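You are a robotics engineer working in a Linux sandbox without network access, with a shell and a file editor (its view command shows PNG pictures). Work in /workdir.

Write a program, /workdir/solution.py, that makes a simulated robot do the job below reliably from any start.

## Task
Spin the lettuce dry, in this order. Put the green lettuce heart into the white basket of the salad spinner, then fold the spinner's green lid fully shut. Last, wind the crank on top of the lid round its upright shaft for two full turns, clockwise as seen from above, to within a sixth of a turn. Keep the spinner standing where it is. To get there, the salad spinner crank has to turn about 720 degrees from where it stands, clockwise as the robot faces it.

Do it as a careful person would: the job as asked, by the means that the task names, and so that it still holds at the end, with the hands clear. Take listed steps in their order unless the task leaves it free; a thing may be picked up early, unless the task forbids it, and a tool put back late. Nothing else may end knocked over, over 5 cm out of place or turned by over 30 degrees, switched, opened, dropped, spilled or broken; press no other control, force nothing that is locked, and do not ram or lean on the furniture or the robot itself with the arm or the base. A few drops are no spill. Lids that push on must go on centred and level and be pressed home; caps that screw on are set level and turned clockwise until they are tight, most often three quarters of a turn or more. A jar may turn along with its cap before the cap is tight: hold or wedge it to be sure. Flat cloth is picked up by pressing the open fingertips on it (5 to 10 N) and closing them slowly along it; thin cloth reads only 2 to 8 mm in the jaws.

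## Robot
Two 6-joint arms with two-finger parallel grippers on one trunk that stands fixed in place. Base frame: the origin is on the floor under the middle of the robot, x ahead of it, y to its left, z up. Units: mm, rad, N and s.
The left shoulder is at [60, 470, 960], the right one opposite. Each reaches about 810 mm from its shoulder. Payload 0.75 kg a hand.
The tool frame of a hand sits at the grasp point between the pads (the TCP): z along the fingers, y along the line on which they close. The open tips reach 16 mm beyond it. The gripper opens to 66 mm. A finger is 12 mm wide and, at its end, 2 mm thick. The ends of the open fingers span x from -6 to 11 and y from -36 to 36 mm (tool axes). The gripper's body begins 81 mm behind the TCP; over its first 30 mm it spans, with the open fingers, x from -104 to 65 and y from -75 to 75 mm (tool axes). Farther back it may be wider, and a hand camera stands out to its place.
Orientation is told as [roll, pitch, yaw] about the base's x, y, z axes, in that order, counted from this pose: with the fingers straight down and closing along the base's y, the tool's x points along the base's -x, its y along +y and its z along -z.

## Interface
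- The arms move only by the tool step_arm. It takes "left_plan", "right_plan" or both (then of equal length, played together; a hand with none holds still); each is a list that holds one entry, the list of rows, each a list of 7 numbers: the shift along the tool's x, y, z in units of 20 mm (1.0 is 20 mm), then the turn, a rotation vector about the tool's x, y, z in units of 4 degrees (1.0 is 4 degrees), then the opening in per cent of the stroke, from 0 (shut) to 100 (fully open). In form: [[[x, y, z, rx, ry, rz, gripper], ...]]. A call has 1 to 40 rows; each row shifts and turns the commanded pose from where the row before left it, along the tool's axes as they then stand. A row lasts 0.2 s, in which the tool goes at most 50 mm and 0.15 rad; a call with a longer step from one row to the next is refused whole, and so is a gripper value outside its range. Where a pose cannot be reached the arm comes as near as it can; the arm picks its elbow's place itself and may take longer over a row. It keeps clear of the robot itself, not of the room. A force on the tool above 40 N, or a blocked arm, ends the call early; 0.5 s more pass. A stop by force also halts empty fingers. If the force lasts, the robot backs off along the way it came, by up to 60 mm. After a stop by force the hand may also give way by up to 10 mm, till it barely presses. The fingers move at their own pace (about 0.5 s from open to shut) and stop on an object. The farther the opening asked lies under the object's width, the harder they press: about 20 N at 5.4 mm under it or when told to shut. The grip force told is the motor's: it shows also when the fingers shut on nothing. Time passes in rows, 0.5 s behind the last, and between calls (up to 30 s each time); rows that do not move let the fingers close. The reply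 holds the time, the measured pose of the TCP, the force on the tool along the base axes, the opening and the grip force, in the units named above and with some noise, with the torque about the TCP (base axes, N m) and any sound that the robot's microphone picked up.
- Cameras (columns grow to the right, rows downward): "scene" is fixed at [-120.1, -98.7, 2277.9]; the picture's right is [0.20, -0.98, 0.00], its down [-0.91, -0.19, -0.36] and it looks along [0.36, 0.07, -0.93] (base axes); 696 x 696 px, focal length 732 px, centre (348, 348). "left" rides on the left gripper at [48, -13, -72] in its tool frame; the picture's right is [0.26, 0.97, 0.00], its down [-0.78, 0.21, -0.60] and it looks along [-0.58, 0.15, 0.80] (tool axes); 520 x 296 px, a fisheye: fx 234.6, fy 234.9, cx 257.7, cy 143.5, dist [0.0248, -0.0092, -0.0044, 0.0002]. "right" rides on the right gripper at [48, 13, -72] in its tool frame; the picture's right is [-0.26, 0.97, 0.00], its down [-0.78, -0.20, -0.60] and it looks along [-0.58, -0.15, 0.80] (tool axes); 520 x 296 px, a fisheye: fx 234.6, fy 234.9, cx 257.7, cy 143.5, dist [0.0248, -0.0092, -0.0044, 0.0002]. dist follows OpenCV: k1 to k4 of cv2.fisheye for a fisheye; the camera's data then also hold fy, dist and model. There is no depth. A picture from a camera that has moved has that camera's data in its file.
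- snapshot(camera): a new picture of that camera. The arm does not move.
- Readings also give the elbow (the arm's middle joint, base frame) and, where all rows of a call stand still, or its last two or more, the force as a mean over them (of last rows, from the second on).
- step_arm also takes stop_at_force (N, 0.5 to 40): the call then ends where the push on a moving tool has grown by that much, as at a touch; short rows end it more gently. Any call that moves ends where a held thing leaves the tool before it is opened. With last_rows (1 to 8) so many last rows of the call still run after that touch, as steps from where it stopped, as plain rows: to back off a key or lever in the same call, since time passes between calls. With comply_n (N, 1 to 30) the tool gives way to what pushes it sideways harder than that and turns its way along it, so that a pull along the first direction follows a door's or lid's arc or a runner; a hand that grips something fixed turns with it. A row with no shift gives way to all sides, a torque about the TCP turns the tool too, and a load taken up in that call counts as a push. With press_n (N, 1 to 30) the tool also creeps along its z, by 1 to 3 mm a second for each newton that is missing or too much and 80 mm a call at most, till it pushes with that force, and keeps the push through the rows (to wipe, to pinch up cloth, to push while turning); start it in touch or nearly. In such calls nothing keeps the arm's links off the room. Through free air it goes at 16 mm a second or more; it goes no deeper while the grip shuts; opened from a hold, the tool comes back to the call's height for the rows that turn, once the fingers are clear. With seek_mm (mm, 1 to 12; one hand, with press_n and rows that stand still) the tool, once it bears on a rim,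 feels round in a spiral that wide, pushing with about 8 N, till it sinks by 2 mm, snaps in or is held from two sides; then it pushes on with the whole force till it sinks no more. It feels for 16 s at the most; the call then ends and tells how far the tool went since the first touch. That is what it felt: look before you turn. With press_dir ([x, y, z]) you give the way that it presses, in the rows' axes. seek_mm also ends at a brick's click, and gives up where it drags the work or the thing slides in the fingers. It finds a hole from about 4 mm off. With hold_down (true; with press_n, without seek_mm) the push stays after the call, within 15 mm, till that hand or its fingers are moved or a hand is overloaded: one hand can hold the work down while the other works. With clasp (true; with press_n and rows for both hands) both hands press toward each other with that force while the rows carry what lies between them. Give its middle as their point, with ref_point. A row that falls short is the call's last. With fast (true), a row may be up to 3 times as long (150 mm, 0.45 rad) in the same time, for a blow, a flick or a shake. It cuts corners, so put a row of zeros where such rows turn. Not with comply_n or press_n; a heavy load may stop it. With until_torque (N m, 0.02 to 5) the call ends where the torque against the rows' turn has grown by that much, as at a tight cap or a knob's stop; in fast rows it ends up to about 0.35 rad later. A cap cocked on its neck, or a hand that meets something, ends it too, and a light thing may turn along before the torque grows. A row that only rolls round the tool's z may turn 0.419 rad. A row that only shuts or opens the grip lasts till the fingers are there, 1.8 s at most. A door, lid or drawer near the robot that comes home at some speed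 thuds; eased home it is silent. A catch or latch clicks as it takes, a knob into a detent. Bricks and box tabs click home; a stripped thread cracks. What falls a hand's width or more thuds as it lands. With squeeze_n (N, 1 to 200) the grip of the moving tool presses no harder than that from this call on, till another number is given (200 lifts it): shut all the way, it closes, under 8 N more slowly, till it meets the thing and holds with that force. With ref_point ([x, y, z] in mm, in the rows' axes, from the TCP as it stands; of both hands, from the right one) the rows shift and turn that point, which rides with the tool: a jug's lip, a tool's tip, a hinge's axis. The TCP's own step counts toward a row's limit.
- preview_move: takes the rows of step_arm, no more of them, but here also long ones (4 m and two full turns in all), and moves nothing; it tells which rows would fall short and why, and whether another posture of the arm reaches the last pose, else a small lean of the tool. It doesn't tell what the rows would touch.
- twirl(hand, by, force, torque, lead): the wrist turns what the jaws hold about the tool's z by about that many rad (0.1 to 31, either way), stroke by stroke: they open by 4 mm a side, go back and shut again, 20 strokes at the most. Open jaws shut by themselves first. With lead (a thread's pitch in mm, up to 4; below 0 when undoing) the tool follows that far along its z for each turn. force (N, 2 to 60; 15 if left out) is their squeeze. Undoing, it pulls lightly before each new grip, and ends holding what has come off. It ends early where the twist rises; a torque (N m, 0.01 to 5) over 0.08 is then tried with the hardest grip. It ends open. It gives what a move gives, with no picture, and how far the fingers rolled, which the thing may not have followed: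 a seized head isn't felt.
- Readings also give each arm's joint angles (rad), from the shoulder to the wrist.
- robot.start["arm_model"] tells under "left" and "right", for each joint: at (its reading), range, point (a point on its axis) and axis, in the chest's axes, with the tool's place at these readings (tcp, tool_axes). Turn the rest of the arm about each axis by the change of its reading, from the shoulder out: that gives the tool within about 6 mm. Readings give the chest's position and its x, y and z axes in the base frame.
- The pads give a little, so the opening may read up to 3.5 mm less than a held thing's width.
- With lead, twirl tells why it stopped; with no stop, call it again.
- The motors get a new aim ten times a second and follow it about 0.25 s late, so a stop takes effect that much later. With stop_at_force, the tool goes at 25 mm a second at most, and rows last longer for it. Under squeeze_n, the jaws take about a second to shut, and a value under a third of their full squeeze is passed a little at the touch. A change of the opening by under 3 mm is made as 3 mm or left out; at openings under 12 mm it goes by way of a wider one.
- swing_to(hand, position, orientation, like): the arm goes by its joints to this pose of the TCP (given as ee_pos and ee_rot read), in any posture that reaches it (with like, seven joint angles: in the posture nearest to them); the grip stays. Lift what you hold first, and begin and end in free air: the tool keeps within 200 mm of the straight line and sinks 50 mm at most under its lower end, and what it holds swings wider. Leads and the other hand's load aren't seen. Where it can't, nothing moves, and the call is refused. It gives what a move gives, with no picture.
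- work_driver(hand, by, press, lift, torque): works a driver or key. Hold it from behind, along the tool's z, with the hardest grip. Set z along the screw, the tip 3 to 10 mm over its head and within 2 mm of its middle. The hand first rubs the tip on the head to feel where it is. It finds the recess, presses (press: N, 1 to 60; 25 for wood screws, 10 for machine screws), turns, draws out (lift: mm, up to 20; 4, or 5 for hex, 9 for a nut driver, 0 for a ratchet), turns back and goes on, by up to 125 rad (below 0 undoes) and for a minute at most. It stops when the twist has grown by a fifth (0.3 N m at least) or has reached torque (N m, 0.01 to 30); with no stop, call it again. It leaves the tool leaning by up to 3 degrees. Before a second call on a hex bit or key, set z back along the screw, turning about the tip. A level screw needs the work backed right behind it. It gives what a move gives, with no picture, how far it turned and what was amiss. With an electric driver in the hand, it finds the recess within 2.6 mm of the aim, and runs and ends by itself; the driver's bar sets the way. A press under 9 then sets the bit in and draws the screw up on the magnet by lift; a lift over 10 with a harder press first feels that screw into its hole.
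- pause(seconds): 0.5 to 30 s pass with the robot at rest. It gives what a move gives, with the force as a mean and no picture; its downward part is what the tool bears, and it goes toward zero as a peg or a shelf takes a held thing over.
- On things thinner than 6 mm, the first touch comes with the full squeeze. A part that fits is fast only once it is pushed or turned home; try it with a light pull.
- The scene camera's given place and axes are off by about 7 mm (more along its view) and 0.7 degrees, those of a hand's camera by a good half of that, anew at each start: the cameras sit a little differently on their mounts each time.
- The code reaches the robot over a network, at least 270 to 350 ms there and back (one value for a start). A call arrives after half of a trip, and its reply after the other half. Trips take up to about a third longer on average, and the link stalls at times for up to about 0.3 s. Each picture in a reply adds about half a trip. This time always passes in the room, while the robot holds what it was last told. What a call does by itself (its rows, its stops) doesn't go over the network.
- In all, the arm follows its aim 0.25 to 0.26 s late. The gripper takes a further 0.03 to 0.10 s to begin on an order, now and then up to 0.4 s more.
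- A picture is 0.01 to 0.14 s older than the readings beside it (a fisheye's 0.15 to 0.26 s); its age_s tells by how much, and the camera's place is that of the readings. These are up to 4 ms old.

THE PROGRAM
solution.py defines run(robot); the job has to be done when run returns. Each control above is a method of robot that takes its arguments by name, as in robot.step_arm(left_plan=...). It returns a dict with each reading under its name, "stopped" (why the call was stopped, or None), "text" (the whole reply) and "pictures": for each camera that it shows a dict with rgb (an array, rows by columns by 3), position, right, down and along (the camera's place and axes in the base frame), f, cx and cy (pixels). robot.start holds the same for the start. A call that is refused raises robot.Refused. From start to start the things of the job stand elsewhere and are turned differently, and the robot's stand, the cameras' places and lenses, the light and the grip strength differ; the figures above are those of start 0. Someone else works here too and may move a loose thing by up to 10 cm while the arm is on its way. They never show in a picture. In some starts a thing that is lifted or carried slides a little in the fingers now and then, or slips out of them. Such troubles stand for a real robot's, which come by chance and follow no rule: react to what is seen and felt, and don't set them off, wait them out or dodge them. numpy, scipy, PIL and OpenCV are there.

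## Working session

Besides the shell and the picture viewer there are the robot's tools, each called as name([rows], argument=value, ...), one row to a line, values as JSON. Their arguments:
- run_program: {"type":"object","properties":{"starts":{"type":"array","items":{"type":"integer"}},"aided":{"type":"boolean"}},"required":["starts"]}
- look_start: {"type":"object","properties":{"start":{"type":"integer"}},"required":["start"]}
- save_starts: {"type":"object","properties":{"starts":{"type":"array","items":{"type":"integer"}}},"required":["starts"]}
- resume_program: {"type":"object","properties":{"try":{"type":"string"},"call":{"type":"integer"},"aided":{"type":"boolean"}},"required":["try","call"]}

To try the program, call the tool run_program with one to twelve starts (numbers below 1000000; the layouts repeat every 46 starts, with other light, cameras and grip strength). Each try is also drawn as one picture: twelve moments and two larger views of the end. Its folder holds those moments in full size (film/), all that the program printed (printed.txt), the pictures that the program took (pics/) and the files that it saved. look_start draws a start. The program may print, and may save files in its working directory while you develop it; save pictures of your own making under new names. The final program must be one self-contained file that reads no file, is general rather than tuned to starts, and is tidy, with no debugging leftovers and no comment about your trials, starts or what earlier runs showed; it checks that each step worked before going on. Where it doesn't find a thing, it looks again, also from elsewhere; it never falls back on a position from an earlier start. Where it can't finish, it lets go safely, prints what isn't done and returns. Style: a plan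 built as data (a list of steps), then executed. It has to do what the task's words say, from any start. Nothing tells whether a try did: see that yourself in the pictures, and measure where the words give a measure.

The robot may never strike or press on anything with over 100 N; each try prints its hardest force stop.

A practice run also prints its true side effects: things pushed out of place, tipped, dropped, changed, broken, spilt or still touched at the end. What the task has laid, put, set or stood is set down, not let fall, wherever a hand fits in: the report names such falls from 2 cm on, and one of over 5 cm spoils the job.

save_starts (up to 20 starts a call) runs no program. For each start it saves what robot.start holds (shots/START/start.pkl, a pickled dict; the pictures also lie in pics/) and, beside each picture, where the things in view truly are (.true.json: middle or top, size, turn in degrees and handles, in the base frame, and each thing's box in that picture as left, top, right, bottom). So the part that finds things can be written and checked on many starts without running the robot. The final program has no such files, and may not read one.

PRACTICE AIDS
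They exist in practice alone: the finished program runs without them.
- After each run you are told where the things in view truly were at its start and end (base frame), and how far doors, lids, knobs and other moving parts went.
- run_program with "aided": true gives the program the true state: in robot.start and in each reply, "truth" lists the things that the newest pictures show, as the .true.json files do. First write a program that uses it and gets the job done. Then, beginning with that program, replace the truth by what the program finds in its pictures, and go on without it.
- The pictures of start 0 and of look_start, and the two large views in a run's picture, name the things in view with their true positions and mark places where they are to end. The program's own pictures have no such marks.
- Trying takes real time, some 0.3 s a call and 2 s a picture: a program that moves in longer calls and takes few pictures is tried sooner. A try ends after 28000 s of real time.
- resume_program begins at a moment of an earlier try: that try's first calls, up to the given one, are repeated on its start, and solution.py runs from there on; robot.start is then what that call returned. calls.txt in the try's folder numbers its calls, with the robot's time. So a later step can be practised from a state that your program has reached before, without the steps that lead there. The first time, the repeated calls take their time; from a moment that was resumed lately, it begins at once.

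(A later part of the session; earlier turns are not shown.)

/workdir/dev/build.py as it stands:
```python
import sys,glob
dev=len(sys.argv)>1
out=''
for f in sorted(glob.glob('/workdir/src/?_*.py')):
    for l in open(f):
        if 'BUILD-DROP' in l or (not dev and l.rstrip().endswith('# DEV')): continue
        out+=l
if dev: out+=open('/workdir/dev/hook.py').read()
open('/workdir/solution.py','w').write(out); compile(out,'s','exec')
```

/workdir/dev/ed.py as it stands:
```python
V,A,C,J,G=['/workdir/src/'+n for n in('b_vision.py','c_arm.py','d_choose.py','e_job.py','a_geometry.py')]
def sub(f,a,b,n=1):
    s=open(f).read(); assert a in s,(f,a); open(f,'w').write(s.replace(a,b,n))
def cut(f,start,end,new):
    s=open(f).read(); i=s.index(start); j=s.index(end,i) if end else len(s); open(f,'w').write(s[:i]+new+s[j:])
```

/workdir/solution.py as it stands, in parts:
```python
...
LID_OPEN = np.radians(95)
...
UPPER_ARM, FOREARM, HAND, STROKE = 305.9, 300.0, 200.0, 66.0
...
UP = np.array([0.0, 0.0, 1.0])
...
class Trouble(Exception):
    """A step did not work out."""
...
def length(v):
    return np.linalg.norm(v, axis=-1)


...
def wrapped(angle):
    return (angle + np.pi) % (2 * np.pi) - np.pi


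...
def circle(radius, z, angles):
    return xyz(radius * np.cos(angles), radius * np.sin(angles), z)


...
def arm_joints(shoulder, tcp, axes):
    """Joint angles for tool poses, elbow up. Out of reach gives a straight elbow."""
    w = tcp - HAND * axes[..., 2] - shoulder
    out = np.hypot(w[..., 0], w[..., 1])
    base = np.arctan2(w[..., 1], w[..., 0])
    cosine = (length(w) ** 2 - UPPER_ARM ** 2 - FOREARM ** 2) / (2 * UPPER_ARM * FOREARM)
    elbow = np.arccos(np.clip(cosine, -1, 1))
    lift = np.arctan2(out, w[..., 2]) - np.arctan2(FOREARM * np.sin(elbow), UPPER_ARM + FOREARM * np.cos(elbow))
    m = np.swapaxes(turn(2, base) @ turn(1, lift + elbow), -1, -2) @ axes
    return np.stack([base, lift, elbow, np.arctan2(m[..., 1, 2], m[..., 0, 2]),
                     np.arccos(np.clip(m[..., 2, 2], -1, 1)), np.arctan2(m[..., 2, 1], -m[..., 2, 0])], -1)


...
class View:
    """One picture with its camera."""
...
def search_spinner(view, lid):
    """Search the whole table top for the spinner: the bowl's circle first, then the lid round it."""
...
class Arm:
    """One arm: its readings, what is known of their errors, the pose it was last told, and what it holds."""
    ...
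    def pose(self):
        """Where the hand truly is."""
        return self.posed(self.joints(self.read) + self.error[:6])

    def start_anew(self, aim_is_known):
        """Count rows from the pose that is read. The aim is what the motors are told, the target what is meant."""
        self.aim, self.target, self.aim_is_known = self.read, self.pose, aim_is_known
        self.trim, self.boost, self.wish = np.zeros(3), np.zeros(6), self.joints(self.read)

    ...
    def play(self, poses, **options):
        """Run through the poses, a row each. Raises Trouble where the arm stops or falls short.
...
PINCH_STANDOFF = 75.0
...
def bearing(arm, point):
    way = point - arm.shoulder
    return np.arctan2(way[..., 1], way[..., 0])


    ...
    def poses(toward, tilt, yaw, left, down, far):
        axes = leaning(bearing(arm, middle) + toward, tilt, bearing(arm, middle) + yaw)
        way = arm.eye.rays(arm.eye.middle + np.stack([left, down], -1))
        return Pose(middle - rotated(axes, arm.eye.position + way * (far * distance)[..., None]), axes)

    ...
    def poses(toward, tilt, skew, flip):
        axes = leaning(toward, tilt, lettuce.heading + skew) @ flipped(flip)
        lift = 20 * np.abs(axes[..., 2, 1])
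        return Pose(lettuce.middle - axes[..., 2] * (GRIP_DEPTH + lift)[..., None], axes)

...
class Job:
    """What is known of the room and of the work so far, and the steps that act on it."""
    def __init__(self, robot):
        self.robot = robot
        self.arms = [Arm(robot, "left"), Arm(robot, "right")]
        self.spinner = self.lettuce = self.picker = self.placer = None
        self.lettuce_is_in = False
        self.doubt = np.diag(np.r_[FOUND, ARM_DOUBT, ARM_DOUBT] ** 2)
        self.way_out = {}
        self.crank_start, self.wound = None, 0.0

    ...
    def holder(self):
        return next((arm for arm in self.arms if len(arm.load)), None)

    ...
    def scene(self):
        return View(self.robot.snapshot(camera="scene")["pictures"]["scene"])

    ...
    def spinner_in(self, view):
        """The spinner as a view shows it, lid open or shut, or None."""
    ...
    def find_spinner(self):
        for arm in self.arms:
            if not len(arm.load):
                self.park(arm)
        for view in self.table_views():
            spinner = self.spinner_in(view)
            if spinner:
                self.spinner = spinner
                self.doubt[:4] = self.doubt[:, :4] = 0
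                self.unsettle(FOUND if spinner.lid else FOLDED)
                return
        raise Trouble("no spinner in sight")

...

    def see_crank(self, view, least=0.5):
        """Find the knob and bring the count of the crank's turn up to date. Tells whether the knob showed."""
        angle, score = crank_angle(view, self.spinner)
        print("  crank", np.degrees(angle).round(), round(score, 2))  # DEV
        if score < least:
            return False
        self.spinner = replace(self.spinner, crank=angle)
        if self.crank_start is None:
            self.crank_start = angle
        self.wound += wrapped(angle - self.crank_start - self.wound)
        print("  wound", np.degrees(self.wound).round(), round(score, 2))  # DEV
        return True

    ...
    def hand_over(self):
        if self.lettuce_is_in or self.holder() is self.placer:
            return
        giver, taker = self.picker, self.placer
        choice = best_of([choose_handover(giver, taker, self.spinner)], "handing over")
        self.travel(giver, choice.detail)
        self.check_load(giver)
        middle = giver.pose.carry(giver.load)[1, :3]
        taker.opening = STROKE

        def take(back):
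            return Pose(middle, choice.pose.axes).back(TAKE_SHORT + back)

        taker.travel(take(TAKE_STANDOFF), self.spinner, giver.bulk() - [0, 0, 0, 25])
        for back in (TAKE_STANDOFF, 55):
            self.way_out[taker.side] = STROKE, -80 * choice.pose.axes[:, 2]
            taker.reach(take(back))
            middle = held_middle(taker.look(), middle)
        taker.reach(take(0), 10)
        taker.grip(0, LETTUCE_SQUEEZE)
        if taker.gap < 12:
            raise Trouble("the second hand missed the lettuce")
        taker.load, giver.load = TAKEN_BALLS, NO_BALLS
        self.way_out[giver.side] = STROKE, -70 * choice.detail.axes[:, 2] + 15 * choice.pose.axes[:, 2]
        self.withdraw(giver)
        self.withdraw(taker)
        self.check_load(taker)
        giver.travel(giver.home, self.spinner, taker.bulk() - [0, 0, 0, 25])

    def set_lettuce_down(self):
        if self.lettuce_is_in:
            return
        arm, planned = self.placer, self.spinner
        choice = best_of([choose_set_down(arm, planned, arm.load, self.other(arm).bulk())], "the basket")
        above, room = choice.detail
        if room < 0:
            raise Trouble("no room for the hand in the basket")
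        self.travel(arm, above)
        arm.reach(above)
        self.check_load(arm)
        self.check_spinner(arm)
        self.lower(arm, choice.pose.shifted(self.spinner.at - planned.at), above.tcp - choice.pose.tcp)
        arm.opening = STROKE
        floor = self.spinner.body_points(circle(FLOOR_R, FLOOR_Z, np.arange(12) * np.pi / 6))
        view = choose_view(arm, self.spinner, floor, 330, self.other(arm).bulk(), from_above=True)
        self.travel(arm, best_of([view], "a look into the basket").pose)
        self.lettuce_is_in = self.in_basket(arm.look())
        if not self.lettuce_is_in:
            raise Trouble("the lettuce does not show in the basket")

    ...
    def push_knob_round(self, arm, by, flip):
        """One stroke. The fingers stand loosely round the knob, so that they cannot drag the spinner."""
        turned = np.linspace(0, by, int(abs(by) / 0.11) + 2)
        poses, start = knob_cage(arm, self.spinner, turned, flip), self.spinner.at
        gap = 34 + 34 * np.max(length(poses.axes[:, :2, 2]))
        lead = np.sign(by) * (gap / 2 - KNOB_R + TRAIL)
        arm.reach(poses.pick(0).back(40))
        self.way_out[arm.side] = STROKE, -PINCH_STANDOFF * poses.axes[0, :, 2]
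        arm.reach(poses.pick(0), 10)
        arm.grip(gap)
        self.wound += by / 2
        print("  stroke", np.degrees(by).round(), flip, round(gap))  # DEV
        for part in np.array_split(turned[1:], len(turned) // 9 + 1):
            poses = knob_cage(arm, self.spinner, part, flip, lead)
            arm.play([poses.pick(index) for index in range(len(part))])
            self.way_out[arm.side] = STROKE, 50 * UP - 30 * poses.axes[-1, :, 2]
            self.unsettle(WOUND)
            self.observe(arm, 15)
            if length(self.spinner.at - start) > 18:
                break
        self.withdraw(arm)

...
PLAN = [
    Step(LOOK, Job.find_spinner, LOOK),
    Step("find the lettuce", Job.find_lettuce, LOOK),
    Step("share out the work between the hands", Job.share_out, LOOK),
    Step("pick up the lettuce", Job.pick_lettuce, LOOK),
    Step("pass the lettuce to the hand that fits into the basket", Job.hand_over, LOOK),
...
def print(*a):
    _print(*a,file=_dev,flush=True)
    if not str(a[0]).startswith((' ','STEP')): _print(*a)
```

run_program(starts=[46,48,61,63,66,69,72,74,76,78])

```text
start 46: the program ran to its end; ended at 299 s after 125 calls; force stops 0; side effects: none; picture: runs/015_start46/film.png
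truly, at the start (base frame, mm): lettuce heart middle [404.0, -215.0, 766.0]; salad spinner middle [375.0, 67.0, 806.0], turned -135.0 degrees; salad spinner lid middle [462.0, -20.0, 1001.0], turned to 95.0 degrees (shut 0.0, open 95.0); salad spinner crank middle [465.0, -76.0, 996.0], turned to 0.0 degrees (shut 0.0, open 360.0)
truly, at the end (base frame, mm): salad spinner middle [371.0, 66.0, 806.0], turned -137.0 degrees; salad spinner lid middle [364.0, 74.0, 870.0], turned to -0.0 degrees (shut 0.0, open 95.0); salad spinner crank middle [335.0, 49.0, 912.0], turned to -726.3 degrees (shut 0.0, open 360.0)
truly, parts that move: salad spinner lid turns from 0 (shut) to 95 (open) degrees: 95 at the start, -0 to 95 on the way, -0 at the end; salad spinner crank turns from 0 (shut) to 360 (open) degrees: 0 at the start, -726.3 to 0.3 on the way, -726.3 at the end; salad spinner basket turns from 0 (shut) to 360 (open) degrees: 0.1 at the start, -2178.8 to 1 on the way, -2178.8 at the end
Done: the lettuce is in the basket, the lid is shut and the crank has made two turns.

start 48: the program ran to its end; ended at 246 s after 119 calls; force stops 0; side effects: none; picture: runs/015_start48/film.png
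truly, at the start (base frame, mm): lettuce heart middle [404.0, -415.0, 766.0]; salad spinner middle [402.0, -94.0, 806.0], turned -26.0 degrees; salad spinner lid middle [456.0, 17.0, 1001.0], turned to 95.0 degrees (shut 0.0, open 95.0); salad spinner crank middle [509.0, 38.0, 996.0], turned to 0.0 degrees (shut 0.0, open 360.0)
truly, at the end (base frame, mm): salad spinner middle [400.0, -102.0, 806.0], turned -28.0 degrees; salad spinner lid middle [396.0, -110.0, 870.0], turned to -0.0 degrees (shut 0.0, open 95.0); salad spinner crank middle [427.0, -131.0, 912.0], turned to -728.3 degrees (shut 0.0, open 360.0)
truly, parts that move: salad spinner lid turns from 0 (shut) to 95 (open) degrees: 95 at the start, -0 to 95 on the way, -0 at the end; salad spinner crank turns from 0 (shut) to 360 (open) degrees: 0 at the start, -728.3 to 0.2 on the way, -728.3 at the end; salad spinner basket turns from 0 (shut) to 360 (open) degrees: 0.1 at the start, -2184.8 to 0.6 on the way, -2184.8 at the end
Done: the lettuce is in the basket, the lid is shut and the crank has made two turns.

start 61: the program ran to its end; ended at 267 s after 126 calls; force stops 0; side effects: none; picture: runs/015_start61/film.png
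truly, at the start (base frame, mm): lettuce heart middle [404.0, -315.0, 766.0]; salad spinner middle [441.0, -82.0, 806.0], turned -3.0 degrees; salad spinner lid middle [449.0, 41.0, 1001.0], turned to 95.0 degrees (shut 0.0, open 95.0); salad spinner crank middle [490.0, 81.0, 996.0], turned to 0.0 degrees (shut 0.0, open 360.0)
truly, at the end (base frame, mm): salad spinner middle [450.0, -92.0, 806.0], turned -5.0 degrees; salad spinner lid middle [449.0, -101.0, 870.0], turned to -0.0 degrees (shut 0.0, open 95.0); salad spinner crank middle [486.0, -108.0, 912.0], turned to -727.6 degrees (shut 0.0, open 360.0)
truly, parts that move: salad spinner lid turns from 0 (shut) to 95 (open) degrees: 95 at the start, -0 to 95 on the way, -0 at the end; salad spinner crank turns from 0 (shut) to 360 (open) degrees: 0 at the start, -727.6 to 0.2 on the way, -727.6 at the end; salad spinner basket turns from 0 (shut) to 360 (open) degrees: 0.1 at the start, -2182.9 to 0.6 on the way, -2182.9 at the end
wind the crank two turns clockwise: right arm: out of reach
Done: the lettuce is in the basket, the lid is shut and the crank has made two turns.

start 63: the program ran to its end; ended at 324 s after 147 calls; force stops 0; side effects: none; picture: runs/015_start63/film.png
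truly, at the start (base frame, mm): lettuce heart middle [454.0, -215.0, 766.0]; salad spinner middle [471.0, 112.0, 806.0], turned -43.0 degrees; salad spinner lid middle [556.0, 202.0, 1001.0], turned to 95.0 degrees (shut 0.0, open 95.0); salad spinner crank middle [613.0, 206.0, 996.0], turned to 0.0 degrees (shut 0.0, open 360.0)
truly, at the end (base frame, mm): lettuce heart middle [474.0, 95.0, 774.0]; salad spinner middle [469.0, 109.0, 806.0], turned -42.0 degrees; salad spinner lid middle [462.0, 102.0, 870.0], turned to -0.0 degrees (shut 0.0, open 95.0); salad spinner crank middle [497.0, 86.0, 912.0], turned to -704.3 degrees (shut 0.0, open 360.0)
truly, parts that move: salad spinner lid turns from 0 (shut) to 95 (open) degrees: 95 at the start, -0 to 95 on the way, -0 at the end; salad spinner crank turns from 0 (shut) to 360 (open) degrees: 0 at the start, -704.3 to 0.3 on the way, -704.3 at the end; salad spinner basket turns from 0 (shut) to 360 (open) degrees: 0.1 at the start, -2112.9 to 0.8 on the way, -2112.9 at the end
Done: the lettuce is in the basket, the lid is shut and the crank has made two turns.

start 66: the program ran to its end; ended at 268 s after 129 calls; force stops 0; side effects: none; picture: runs/015_start66/film.png
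truly, at the start (base frame, mm): lettuce heart middle [404.0, -315.0, 766.0]; salad spinner middle [399.0, -22.0, 806.0], turned 23.0 degrees; salad spinner lid middle [351.0, 92.0, 1001.0], turned to 95.0 degrees (shut 0.0, open 95.0); salad spinner crank middle [369.0, 146.0, 996.0], turned to 0.0 degrees (shut 0.0, open 360.0)
truly, at the end (base frame, mm): lettuce heart middle [410.0, -46.0, 774.0]; salad spinner middle [405.0, -25.0, 806.0], turned 22.0 degrees; salad spinner lid middle [409.0, -34.0, 870.0], turned to -0.0 degrees (shut 0.0, open 95.0); salad spinner crank middle [445.0, -24.0, 912.0], turned to -729.2 degrees (shut 0.0, open 360.0)
truly, parts that move: salad spinner lid turns from 0 (shut) to 95 (open) degrees: 95 at the start, -0 to 95 on the way, -0 at the end; salad spinner crank turns from 0 (shut) to 360 (open) degrees: 0 at the start, -729.2 to 0.2 on the way, -729.2 at the end; salad spinner basket turns from 0 (shut) to 360 (open) degrees: 0.1 at the start, -2187.5 to 0.7 on the way, -2187.5 at the end
Done: the lettuce is in the basket, the lid is shut and the crank has made two turns.

start 69: the program ran to its end; ended at 283 s after 126 calls; force stops 0; side effects: none; picture: runs/015_start69/film.png
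truly, at the start (base frame, mm): lettuce heart middle [404.0, -215.0, 766.0]; salad spinner middle [395.0, 66.0, 806.0], turned -38.0 degrees; salad spinner lid middle [471.0, 163.0, 1001.0], turned to 95.0 degrees (shut 0.0, open 95.0); salad spinner crank middle [527.0, 173.0, 996.0], turned to 0.0 degrees (shut 0.0, open 360.0)
truly, at the end (base frame, mm): lettuce heart middle [404.0, 67.0, 774.0]; salad spinner middle [393.0, 66.0, 806.0], turned -38.0 degrees; salad spinner lid middle [387.0, 58.0, 870.0], turned to -0.0 degrees (shut 0.0, open 95.0); salad spinner crank middle [416.0, 35.0, 912.0], turned to -723.1 degrees (shut 0.0, open 360.0)
truly, parts that move: salad spinner lid turns from 0 (shut) to 95 (open) degrees: 95 at the start, -0 to 95 on the way, -0 at the end; salad spinner crank turns from 0 (shut) to 360 (open) degrees: 0 at the start, -723.1 to 0.2 on the way, -723.1 at the end; salad spinner basket turns from 0 (shut) to 360 (open) degrees: 0.1 at the start, -2169.3 to 0.5 on the way, -2169.3 at the end
Done: the lettuce is in the basket, the lid is shut and the crank has made two turns.

start 72: the program ran to its end; ended at 287 s after 127 calls; force stops 0; side effects: none; picture: runs/015_start72/film.png
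truly, at the start (base frame, mm): lettuce heart middle [354.0, -365.0, 766.0]; salad spinner middle [399.0, -19.0, 806.0], turned -52.0 degrees; salad spinner lid middle [496.0, 57.0, 1001.0], turned to 95.0 degrees (shut 0.0, open 95.0); salad spinner crank middle [553.0, 54.0, 996.0], turned to 0.0 degrees (shut 0.0, open 360.0); lemon middle [521.0, -457.0, 779.0]
truly, at the end (base frame, mm): lettuce heart middle [406.0, -33.0, 774.0]; salad spinner middle [396.0, -22.0, 806.0], turned -53.0 degrees; salad spinner lid middle [388.0, -27.0, 870.0], turned to -0.0 degrees (shut 0.0, open 95.0); salad spinner crank middle [406.0, -61.0, 912.0], turned to -731.7 degrees (shut 0.0, open 360.0); lemon middle [521.0, -457.0, 779.0]
truly, parts that move: salad spinner lid turns from 0 (shut) to 95 (open) degrees: 95 at the start, -0 to 95 on the way, -0 at the end; salad spinner crank turns from 0 (shut) to 360 (open) degrees: 0 at the start, -731.7 to 0.2 on the way, -731.7 at the end; salad spinner basket turns from 0 (shut) to 360 (open) degrees: 0.1 at the start, -2195.2 to 0.6 on the way, -2195.2 at the end
Done: the lettuce is in the basket, the lid is shut and the crank has made two turns.

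start 74: the program ran to its end; ended at 294 s after 125 calls; force stops 0; side effects: none; picture: runs/015_start74/film.png
truly, at the start (base frame, mm): lettuce heart middle [404.0, -215.0, 766.0]; salad spinner middle [431.0, 100.0, 806.0], turned -144.0 degrees; salad spinner lid middle [503.0, -1.0, 1001.0], turned to 95.0 degrees (shut 0.0, open 95.0); salad spinner crank middle [497.0, -57.0, 996.0], turned to 0.0 degrees (shut 0.0, open 360.0)
truly, at the end (base frame, mm): salad spinner middle [431.0, 110.0, 806.0], turned -142.0 degrees; salad spinner lid middle [425.0, 118.0, 870.0], turned to -0.0 degrees (shut 0.0, open 95.0); salad spinner crank middle [393.0, 97.0, 912.0], turned to -727.4 degrees (shut 0.0, open 360.0)
truly, parts that move: salad spinner lid turns from 0 (shut) to 95 (open) degrees: 95 at the start, -0 to 95 on the way, -0 at the end; salad spinner crank turns from 0 (shut) to 360 (open) degrees: 0 at the start, -727.4 to 0.2 on the way, -727.4 at the end; salad spinner basket turns from 0 (shut) to 360 (open) degrees: 0.1 at the start, -2182.3 to 0.5 on the way, -2182.3 at the end
Done: the lettuce is in the basket, the lid is shut and the crank has made two turns.

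start 76: the program ran to its end; ended at 314 s after 132 calls; force stops 0; side effects: none; picture: runs/015_start76/film.png
truly, at the start (base frame, mm): lettuce heart middle [404.0, -265.0, 766.0]; salad spinner middle [396.0, 81.0, 806.0], turned -161.0 degrees; salad spinner lid middle [436.0, -35.0, 1001.0], turned to 95.0 degrees (shut 0.0, open 95.0); salad spinner crank middle [414.0, -87.0, 996.0], turned to 0.0 degrees (shut 0.0, open 360.0)
truly, at the end (base frame, mm): lettuce heart middle [434.0, 104.0, 774.0]; salad spinner middle [395.0, 86.0, 806.0], turned -161.0 degrees; salad spinner lid middle [391.0, 96.0, 870.0], turned to -0.0 degrees (shut 0.0, open 95.0); salad spinner crank middle [355.0, 84.0, 912.0], turned to -724.9 degrees (shut 0.0, open 360.0)
truly, parts that move: salad spinner lid turns from 0 (shut) to 95 (open) degrees: 95 at the start, -0 to 95 on the way, -0 at the end; salad spinner crank turns from 0 (shut) to 360 (open) degrees: 0 at the start, -724.9 to 0.2 on the way, -724.9 at the end; salad spinner basket turns from 0 (shut) to 360 (open) degrees: 0.1 at the start, -2174.6 to 0.5 on the way, -2174.6 at the end
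wind the crank two turns clockwise: left arm: out of reach
Done: the lettuce is in the basket, the lid is shut and the crank has made two turns.

start 78: the program ran to its end; ended at 274 s after 126 calls; force stops 0; side effects: none; picture: runs/015_start78/film.png
truly, at the start (base frame, mm): lettuce heart middle [404.0, -215.0, 766.0]; salad spinner middle [384.0, 77.0, 806.0], turned 95.0 degrees; salad spinner lid middle [261.0, 66.0, 1001.0], turned to 95.0 degrees (shut 0.0, open 95.0); salad spinner crank middle [216.0, 100.0, 996.0], turned to 0.0 degrees (shut 0.0, open 360.0)
truly, at the end (base frame, mm): salad spinner middle [385.0, 77.0, 806.0], turned 94.0 degrees; salad spinner lid middle [394.0, 78.0, 870.0], turned to -0.0 degrees (shut 0.0, open 95.0); salad spinner crank middle [395.0, 115.0, 912.0], turned to -727.8 degrees (shut 0.0, open 360.0)
truly, parts that move: salad spinner lid turns from 0 (shut) to 95 (open) degrees: 95 at the start, -0 to 95 on the way, -0 at the end; salad spinner crank turns from 0 (shut) to 360 (open) degrees: 0 at the start, -727.8 to 0.2 on the way, -727.8 at the end; salad spinner basket turns from 0 (shut) to 360 (open) degrees: 0.1 at the start, -2183.3 to 0.6 on the way, -2183.3 at the end
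Done: the lettuce is in the basket, the lid is shut and the crank has made two turns.
```

```bash
cd /workdir; for r in runs/015*; do echo "== $r $(grep -h '^  lettuce\|^  pinch\|^  held' $r/dev.txt | tr -s ' ' | tr '\n' ';' | cut -c1-300)"; done; for s in 61 76; do grep -v truth runs/015_start$s/moves.txt | grep -B3 -A2 "out of reach" | cut -c1-420; done
```

```text
== runs/015_start46  lettuce [ 408. -214. 768.] -164.0 [77. 46.] 11; lettuce [ 409. -214. 768.] -165.0 [76. 46.] 1; pinch 10.5 [ 1. -0.6 -0.3];
== runs/015_start48  lettuce [ 410. -412. 768.] -165.0 [76. 44.] 23; lettuce [ 410. -412. 768.] -163.0 [76. 44.] 1; lettuce [ 410. -412. 768.] -163.0 [74. 44.] 1; pinch 7.5 [-0.4 2.7 -0. ];
== runs/015_start61  lettuce [ 400. -315. 768.] -165.0 [76. 42.] 15; lettuce [ 399. -316. 768.] -164.0 [72. 43.] 0; pinch 7.3 [ 1.5 2.9 -3. ];
== runs/015_start63  lettuce [ 441. -219. 768.] -166.0 [76. 46.] 27; lettuce [ 441. -220. 768.] -165.0 [77. 45.] 1; lettuce [ 441. -219. 768.] -164.0 [75. 46.] 1; held [-8.1 -3. 1.3]; held [-0.7 -0.2 0.1]; pinch 9.1 [1. 0.8 1.2];
== runs/015_start66  lettuce [ 399. -315. 768.] -165.0 [77. 43.] 30; lettuce [ 401. -315. 768.] -164.0 [76. 44.] 2; lettuce [ 400. -315. 768.] -163.0 [73. 45.] 1; pinch 24.8 [ 2.9 0.6 -11.9]; pinch 9.7 [2.6 1.5 1.2];
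== runs/015_start69  lettuce [ 404. -215. 768.] -164.0 [75. 43.] 12; lettuce [ 404. -215. 768.] -163.0 [74. 44.] 1; pinch 7.2 [-1.6 -2.8 -2.3];
== runs/015_start72  lettuce [ 347. -369. 768.] -166.0 [75. 44.] 8; lettuce [ 346. -369. 768.] -165.0 [74. 44.] 1; pinch 7.4 [-1.1 -0.7 -1.5];
== runs/015_start74  lettuce [ 394. -213. 768.] -164.0 [76. 44.] 6; lettuce [ 393. -212. 768.] -164.0 [74. 45.] 1; pinch 9.2 [ 1.3 -0.9 -1.6];
== runs/015_start76  lettuce [ 397. -265. 768.] -164.0 [75. 44.] 12; lettuce [ 395. -265. 768.] -164.0 [73. 45.] 2; pinch 9.4 [-0.2 -1.3 -0.6];
== runs/015_start78  lettuce [ 405. -218. 768.] -166.0 [75. 44.] 9; lettuce [ 404. -218. 768.] -165.0 [72. 44.] 1; pinch 7.3 [ 3. 1.7 -1.3];
61 t136.1 right step_arm n8 [405.  -65.5 922. ] miss [-0.8 -0.3  1.9] F[-15.3, -21.7, -3.7] gap 36.2 []
63 t139.1 right step_arm n8 [444.1 -48.8 921. ] miss [-2.8 -0.4  0.9] F[-12.7, -13.4, -0.3] gap 36.2 []
65 t141.0 right step_arm n2 [446.2 -49.6 919.7] miss [-0.7 -1.2 -0.4] F[-17.9, -17.6, -6.2] gap 65.9 []
66 t143.1 right step_arm n9 [445.9 -51.4 993.2] miss [ 0.5 -1.5 -6.8] F[-11.5, -11.4, -2.8] gap 65.9 ['right hand out of reach, approached as far as the arm can: row 6 (row 6: the arm is stretched; short by 6.0 mm and 0.0 rad)']
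67 t144.3 right swing_to n0 [446.8 -50.7 989.6] miss [ 0.9  0.7 -3.6] F[0.6, 0.4, 2.9] gap 65.9 []
68 t150.4 right step_arm n25 [ 301.3 -471.2 1159. ] miss [ 0.7 -1.6  0.7] F[11.6, 0.1, 10.2] gap 65.9 []
104 t250.1 left step_arm n7 [445.6  85.6 915.4] miss [ 0.2  2.  -4.1] F[-20.2, 20.8, -3.2] gap 34.3 []
106 t253.0 left step_arm n7 [429.8  52.5 913.8] miss [ 3.1  2.9 -5.7] F[-15.1, 21.6, -3.7] gap 34.3 []
108 t254.8 left step_arm n2 [426.2  47.9 914. ] miss [-0.5 -1.8 -5.5] F[5.0, -4.8, 3.2] gap 65.9 []
109 t256.8 left step_arm n9 [425.8  47.8 991.4] miss [-1.  -1.8 -8.1] F[-5.9, 6.7, -0.4] gap 65.9 ['left hand out of reach, approached as far as the arm can: row 6 (row 6: the arm is stretched; short by 5.0 mm and 0.0 rad)']
110 t257.9 left swing_to n0 [427.3  46.9 967.1] miss [  1.5  -0.9 -24.4] F[5.6, -4.5, -3.1] gap 65.9 []
111 t266.9 left step_arm n40 [ 301.9  463.1 1158.7] miss [ 1.6 -6.4  0.5] F[11.5, -0.3, 9.9] gap 65.9 []
```

View /workdir/runs/015_start78/film.png

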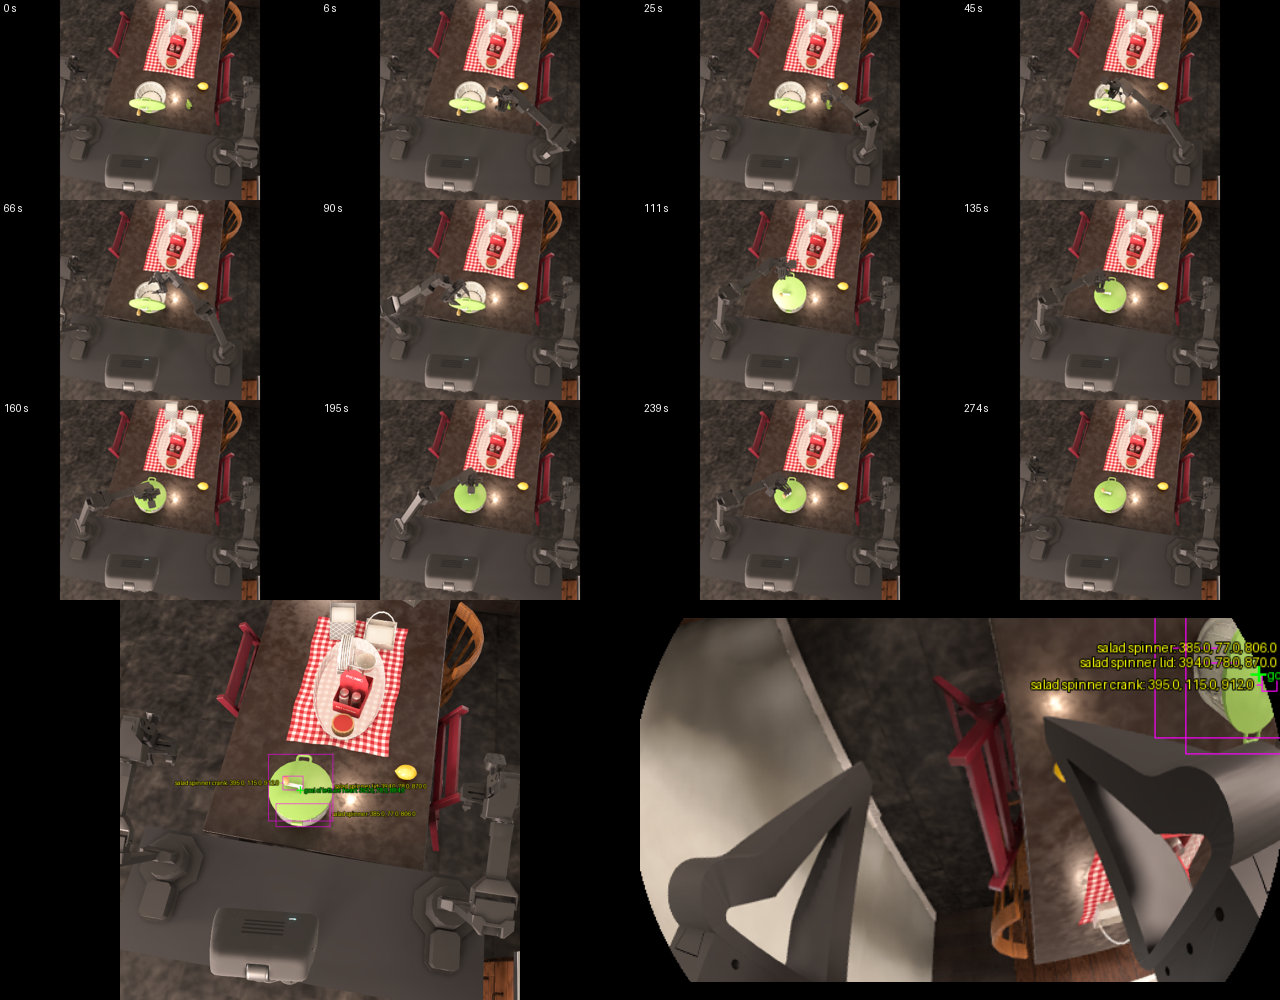

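```bash
cd /workdir && cat > /tmp/e5.py <<'EOF'
import sys; sys.path.insert(0,'/workdir/dev')
from ed import *
sub(G,'Out of reach gives a straight elbow.','Out of reach gives a nearly straight elbow.')
sub(G,'np.clip(cosine, -1, 1))\n    lift','np.clip(cosine, -1, np.cos(0.2)))\n    lift')
sub(J,'''        self.way_out[arm.side] = STROKE, -PINCH_STANDOFF * poses.axes[0, :, 2]
''','''        self.way_out[arm.side] = STROKE, circle(-25, 70, bearing(arm, start))
''')
sub(J,'''            self.way_out[arm.side] = STROKE, 50 * UP - 30 * poses.axes[-1, :, 2]
''','')
sub(J,'''                self.spinner = spinner
''','''                self.spinner, self.found_at = spinner, spinner.at
''')
sub(J,'self.spinner = self.lettuce = self.picker','self.spinner = self.found_at = self.lettuce = self.picker')
sub(J,'''    def see_crank(''','''    def watch_spinner(self):
        """Before a hand goes near it unseeing: notice a spinner that has been moved since it was found."""
        spinner = self.spinner_in(self.scene())
        if spinner and length(spinner.at - self.found_at) > 15:
            raise Trouble("the spinner has been moved")

    def see_crank(''')
sub(J,'''        giver, taker = self.picker, self.placer
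''','''        self.watch_spinner()
        giver, taker = self.picker, self.placer
''')
sub(J,'''        arm, planned = self.placer, self.spinner
''','''        self.watch_spinner()
        arm, planned = self.placer, self.spinner
''')
EOF
python3 /tmp/e5.py; cat > dev/faults.py <<'EOF'

_FAULTS={}
def _once(name,when,pre=None,post=None):
    old=getattr(Job,name); st={'n':0}
    def new(self,*a,**k):
        st['n']+=1; fire=st['n']==when
        if fire and pre: print('  FAULT before',name); pre(self)
        r=old(self,*a,**k)
        if fire and post: print('  FAULT after',name); post(self)
        return r
    setattr(Job,name,new)
    for i,s in enumerate(PLAN):
        if s.act is old: PLAN[i]=s._replace(act=new)
def _shift_lettuce(dx,dy):
    def f(j): j.lettuce=j.lettuce._replace(middle=j.lettuce.middle+[dx,dy,0])
    return f
def _shift_spinner(dx,dy,dyaw=0):
    def f(j): j.spinner=replace(j.spinner,at=j.spinner.at+[dx,dy,0],yaw=j.spinner.yaw+dyaw); j.found_at=j.found_at+[dx,dy,0]
    return f
def _drop(j):
    a=j.holder(); a.opening=STROKE; a.play([a.target]*3); a.opening=0
def _drop_on_way(share):
    old=Arm.play; st={'done':False}
    def new(self,poses,**k):
        if len(self.load) and len(poses)>14 and not st['done']:
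            st['done']=True; n=int(len(poses)*share); old(self,poses[:n]); print('  FAULT drop at',self.pose.tcp.round())
            self.opening=STROKE; old(self,[self.target]*2); self.opening=0; self.start_anew(False); raise Trouble('held thing left')
        return old(self,poses,**k)
    Arm.play=new
def _blind_scene():
    old=Job.scene
    def new(self):
        v=old(self); v.green=v.green*0; v.white=v.white*0; return v
    Job.scene=new
def _deaf():
    Job.clicked=lambda s:False
def _no_basket():
    def f(j): raise Trouble('test')
    for i,s in enumerate(PLAN):
        if s.act is Job.set_lettuce_down: PLAN[i]=s._replace(act=f)
def _inject(k):
    print('  FAULT kind',k)
    if k==0: _once('find_lettuce',1,post=_shift_lettuce(70,-70)); _once('pick_lettuce',1,post=_shift_spinner(-60,60,0.2)); _deaf()
    if k==1: _once('pick_lettuce',1,post=_drop); _once('set_lettuce_down',1,post=_shift_spinner(70,-50,-0.2))
    if k==2: _drop_on_way(0.4); _once('push_knob_round',1,post=_shift_spinner(50,50))
    if k==3: _blind_scene()
    if k==4: _no_basket()
    if k==5: _drop_on_way(0.65)
_run2=run
def run(robot):
    import os; print('  cwd',os.getcwd())
    v=View(robot.start['pictures']['scene']); p=search_spinner(v,LID_OPEN)
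    key=min(_KEYS,key=lambda k:length(np.array(k[:2])-p.at[:2])+200*abs(wrapped(np.radians(k[2])-p.yaw)))
    _inject(key[3]); _run2(robot)
_KEYS=[(369,73,-135,0),(398,-101,-26,1),(438,20,58,2),(347,6,174,3),(458,60,100,4),(361,13,-70,5)]
EOF
python3 dev/build.py dev; cat dev/faults.py >> solution.py
```

```text
(no output)
```

run_program(starts=[92,94,113,100,96,103], aided=true)

```text
start 92: the program ran to its end; ended at 108 s after 56 calls; force stops 0; side effects: none; picture: runs/016_start92/film.png
truly, at the start (base frame, mm): lettuce heart middle [404.0, -215.0, 766.0]; salad spinner middle [375.0, 67.0, 806.0], turned -135.0 degrees; salad spinner lid middle [462.0, -20.0, 1001.0], turned to 95.0 degrees (shut 0.0, open 95.0); salad spinner crank middle [465.0, -76.0, 996.0], turned to 0.0 degrees (shut 0.0, open 360.0)
truly, at the end (base frame, mm): lettuce heart middle [406.0, -218.0, 766.0]; salad spinner middle [375.0, 67.0, 806.0], turned -135.0 degrees; salad spinner lid middle [462.0, -20.0, 1001.0], turned to 95.0 degrees (shut 0.0, open 95.0); salad spinner crank middle [465.0, -76.0, 996.0], turned to 0.0 degrees (shut 0.0, open 360.0)
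truly, parts that move: salad spinner lid turns from 0 (shut) to 95 (open) degrees: 95 at the start, 95 to 95 on the way, 95 at the end; salad spinner crank turns from 0 (shut) to 360 (open) degrees: 0 at the start, 0 to 0 on the way, 0 at the end; salad spinner basket turns from 0 (shut) to 360 (open) degrees: 0.1 at the start, 0.1 to 0.1 on the way, 0.1 at the end
set the lettuce down in the basket: the spinner has been moved
share out the work between the hands: the spinner is not where it was seen
share out the work between the hands: the spinner is not where it was seen
share out the work between the hands: the spinner is not where it was seen
share out the work between the hands: the spinner is not where it was seen
share out the work between the hands: the spinner is not where it was seen
share out the work between the hands: the spinner is not where it was seen
Not done: share out the work between the hands; pick up the lettuce; pass the lettuce to the hand that fits into the basket; set the lettuce down in the basket; fold the lid shut; wind the crank two turns clockwise; take the hands clear

start 94: the program ran to its end; ended at 295 s after 140 calls; force stops 0; side effects: none; picture: runs/016_start94/film.png
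truly, at the start (base frame, mm): lettuce heart middle [404.0, -415.0, 766.0]; salad spinner middle [402.0, -94.0, 806.0], turned -26.0 degrees; salad spinner lid middle [456.0, 17.0, 1001.0], turned to 95.0 degrees (shut 0.0, open 95.0); salad spinner crank middle [509.0, 38.0, 996.0], turned to 0.0 degrees (shut 0.0, open 360.0)
truly, at the end (base frame, mm): salad spinner middle [403.0, -95.0, 806.0], turned -27.0 degrees; salad spinner lid middle [399.0, -103.0, 870.0], turned to -0.0 degrees (shut 0.0, open 95.0); salad spinner crank middle [430.0, -125.0, 912.0], turned to -731.0 degrees (shut 0.0, open 360.0)
truly, parts that move: salad spinner lid turns from 0 (shut) to 95 (open) degrees: 95 at the start, -0 to 95 on the way, -0 at the end; salad spinner crank turns from 0 (shut) to 360 (open) degrees: 0 at the start, -731 to 0.2 on the way, -731 at the end; salad spinner basket turns from 0 (shut) to 360 (open) degrees: 0.1 at the start, -2193 to 0.5 on the way, -2193 at the end
set the lettuce down in the basket: the lettuce is not in the fingers
Done: the lettuce is in the basket, the lid is shut and the crank has made two turns.

start 113: the program ran to its end; ended at 336 s after 151 calls; force stops 0; side effects: none; picture: runs/016_start113/film.png
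truly, at the start (base frame, mm): lettuce heart middle [454.0, -265.0, 766.0]; salad spinner middle [431.0, 24.0, 806.0], turned 58.0 degrees; salad spinner lid middle [327.0, 90.0, 1001.0], turned to 95.0 degrees (shut 0.0, open 95.0); salad spinner crank middle [311.0, 144.0, 996.0], turned to 0.0 degrees (shut 0.0, open 360.0)
truly, at the end (base frame, mm): lettuce heart middle [474.0, 11.0, 774.0]; salad spinner middle [433.0, 23.0, 806.0], turned 59.0 degrees; salad spinner lid middle [441.0, 18.0, 870.0], turned to -0.0 degrees (shut 0.0, open 95.0); salad spinner crank middle [465.0, 47.0, 912.0], turned to -729.9 degrees (shut 0.0, open 360.0)
truly, parts that move: salad spinner lid turns from 0 (shut) to 95 (open) degrees: 95 at the start, -0 to 95 on the way, -0 at the end; salad spinner crank turns from 0 (shut) to 360 (open) degrees: 0 at the start, -729.9 to 0.2 on the way, -729.9 at the end; salad spinner basket turns from 0 (shut) to 360 (open) degrees: 0.1 at the start, -2189.7 to 0.5 on the way, -2189.7 at the end
set the lettuce down in the basket: held thing left
wind the crank two turns clockwise: the spinner is not where it was seen
Done: the lettuce is in the basket, the lid is shut and the crank has made two turns.

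start 100: the program ran to its end; ended at 355 s after 150 calls; force stops 0; side effects: none; picture: runs/016_start100/film.png
truly, at the start (base frame, mm): lettuce heart middle [454.0, -265.0, 766.0]; salad spinner middle [346.0, -2.0, 806.0], turned 174.0 degrees; salad spinner lid middle [333.0, -125.0, 1001.0], turned to 95.0 degrees (shut 0.0, open 95.0); salad spinner crank middle [291.0, -163.0, 996.0], turned to 0.0 degrees (shut 0.0, open 360.0)
truly, at the end (base frame, mm): salad spinner middle [364.0, 9.0, 806.0], turned -178.0 degrees; salad spinner lid middle [364.0, 18.0, 870.0], turned to -0.0 degrees (shut 0.0, open 95.0); salad spinner crank middle [326.0, 22.0, 912.0], turned to -730.3 degrees (shut 0.0, open 360.0)
truly, parts that move: salad spinner lid turns from 0 (shut) to 95 (open) degrees: 95 at the start, -0 to 95 on the way, -0 at the end; salad spinner crank turns from 0 (shut) to 360 (open) degrees: 0 at the start, -730.3 to 0.2 on the way, -730.3 at the end; salad spinner basket turns from 0 (shut) to 360 (open) degrees: 0.1 at the start, -2190.8 to 0.7 on the way, -2190.8 at the end
Done: the lettuce is in the basket, the lid is shut and the crank has made two turns.

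start 96: the program ran to its end; ended at 161 s after 69 calls; force stops 0; side effects: none; picture: runs/016_start96/film.png
truly, at the start (base frame, mm): lettuce heart middle [404.0, -215.0, 766.0]; salad spinner middle [450.0, 59.0, 806.0], turned 100.0 degrees; salad spinner lid middle [329.0, 38.0, 1001.0], turned to 95.0 degrees (shut 0.0, open 95.0); salad spinner crank middle [281.0, 68.0, 996.0], turned to 0.0 degrees (shut 0.0, open 360.0)
truly, at the end (base frame, mm): lettuce heart middle [389.0, -173.0, 767.0]; salad spinner middle [450.0, 59.0, 806.0], turned 100.0 degrees; salad spinner lid middle [329.0, 38.0, 1001.0], turned to 95.0 degrees (shut 0.0, open 95.0); salad spinner crank middle [281.0, 68.0, 996.0], turned to 0.0 degrees (shut 0.0, open 360.0)
truly, parts that move: salad spinner lid turns from 0 (shut) to 95 (open) degrees: 95 at the start, 95 to 95 on the way, 95 at the end; salad spinner crank turns from 0 (shut) to 360 (open) degrees: 0 at the start, 0 to 0 on the way, 0 at the end; salad spinner basket turns from 0 (shut) to 360 (open) degrees: 0.1 at the start, 0.1 to 0.1 on the way, 0.1 at the end
set the lettuce down in the basket: test
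set the lettuce down in the basket: test
set the lettuce down in the basket: test
set the lettuce down in the basket: test
set the lettuce down in the basket: test
set the lettuce down in the basket: test
Not done: set the lettuce down in the basket; fold the lid shut; wind the crank two turns clockwise; take the hands clear

start 103: the program ran to its end; ended at 423 s after 169 calls; force stops 0; side effects: none; picture: runs/016_start103/film.png
truly, at the start (base frame, mm): lettuce heart middle [354.0, -265.0, 766.0]; salad spinner middle [369.0, 16.0, 806.0], turned -70.0 degrees; salad spinner lid middle [486.0, 57.0, 1001.0], turned to 95.0 degrees (shut 0.0, open 95.0); salad spinner crank middle [538.0, 36.0, 996.0], turned to 0.0 degrees (shut 0.0, open 360.0)
truly, at the end (base frame, mm): salad spinner middle [363.0, 7.0, 806.0], turned -74.0 degrees; salad spinner lid middle [354.0, 4.0, 870.0], turned to -0.0 degrees (shut 0.0, open 95.0); salad spinner crank middle [363.0, -32.0, 912.0], turned to -724.6 degrees (shut 0.0, open 360.0)
truly, parts that move: salad spinner lid turns from 0 (shut) to 95 (open) degrees: 95 at the start, -0 to 95 on the way, -0 at the end; salad spinner crank turns from 0 (shut) to 360 (open) degrees: 0 at the start, -724.6 to 0.2 on the way, -724.6 at the end; salad spinner basket turns from 0 (shut) to 360 (open) degrees: 0.1 at the start, -2173.7 to 0.5 on the way, -2173.7 at the end
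set the lettuce down in the basket: held thing left
Done: the lettuce is in the basket, the lid is shut and the crank has made two turns.
```

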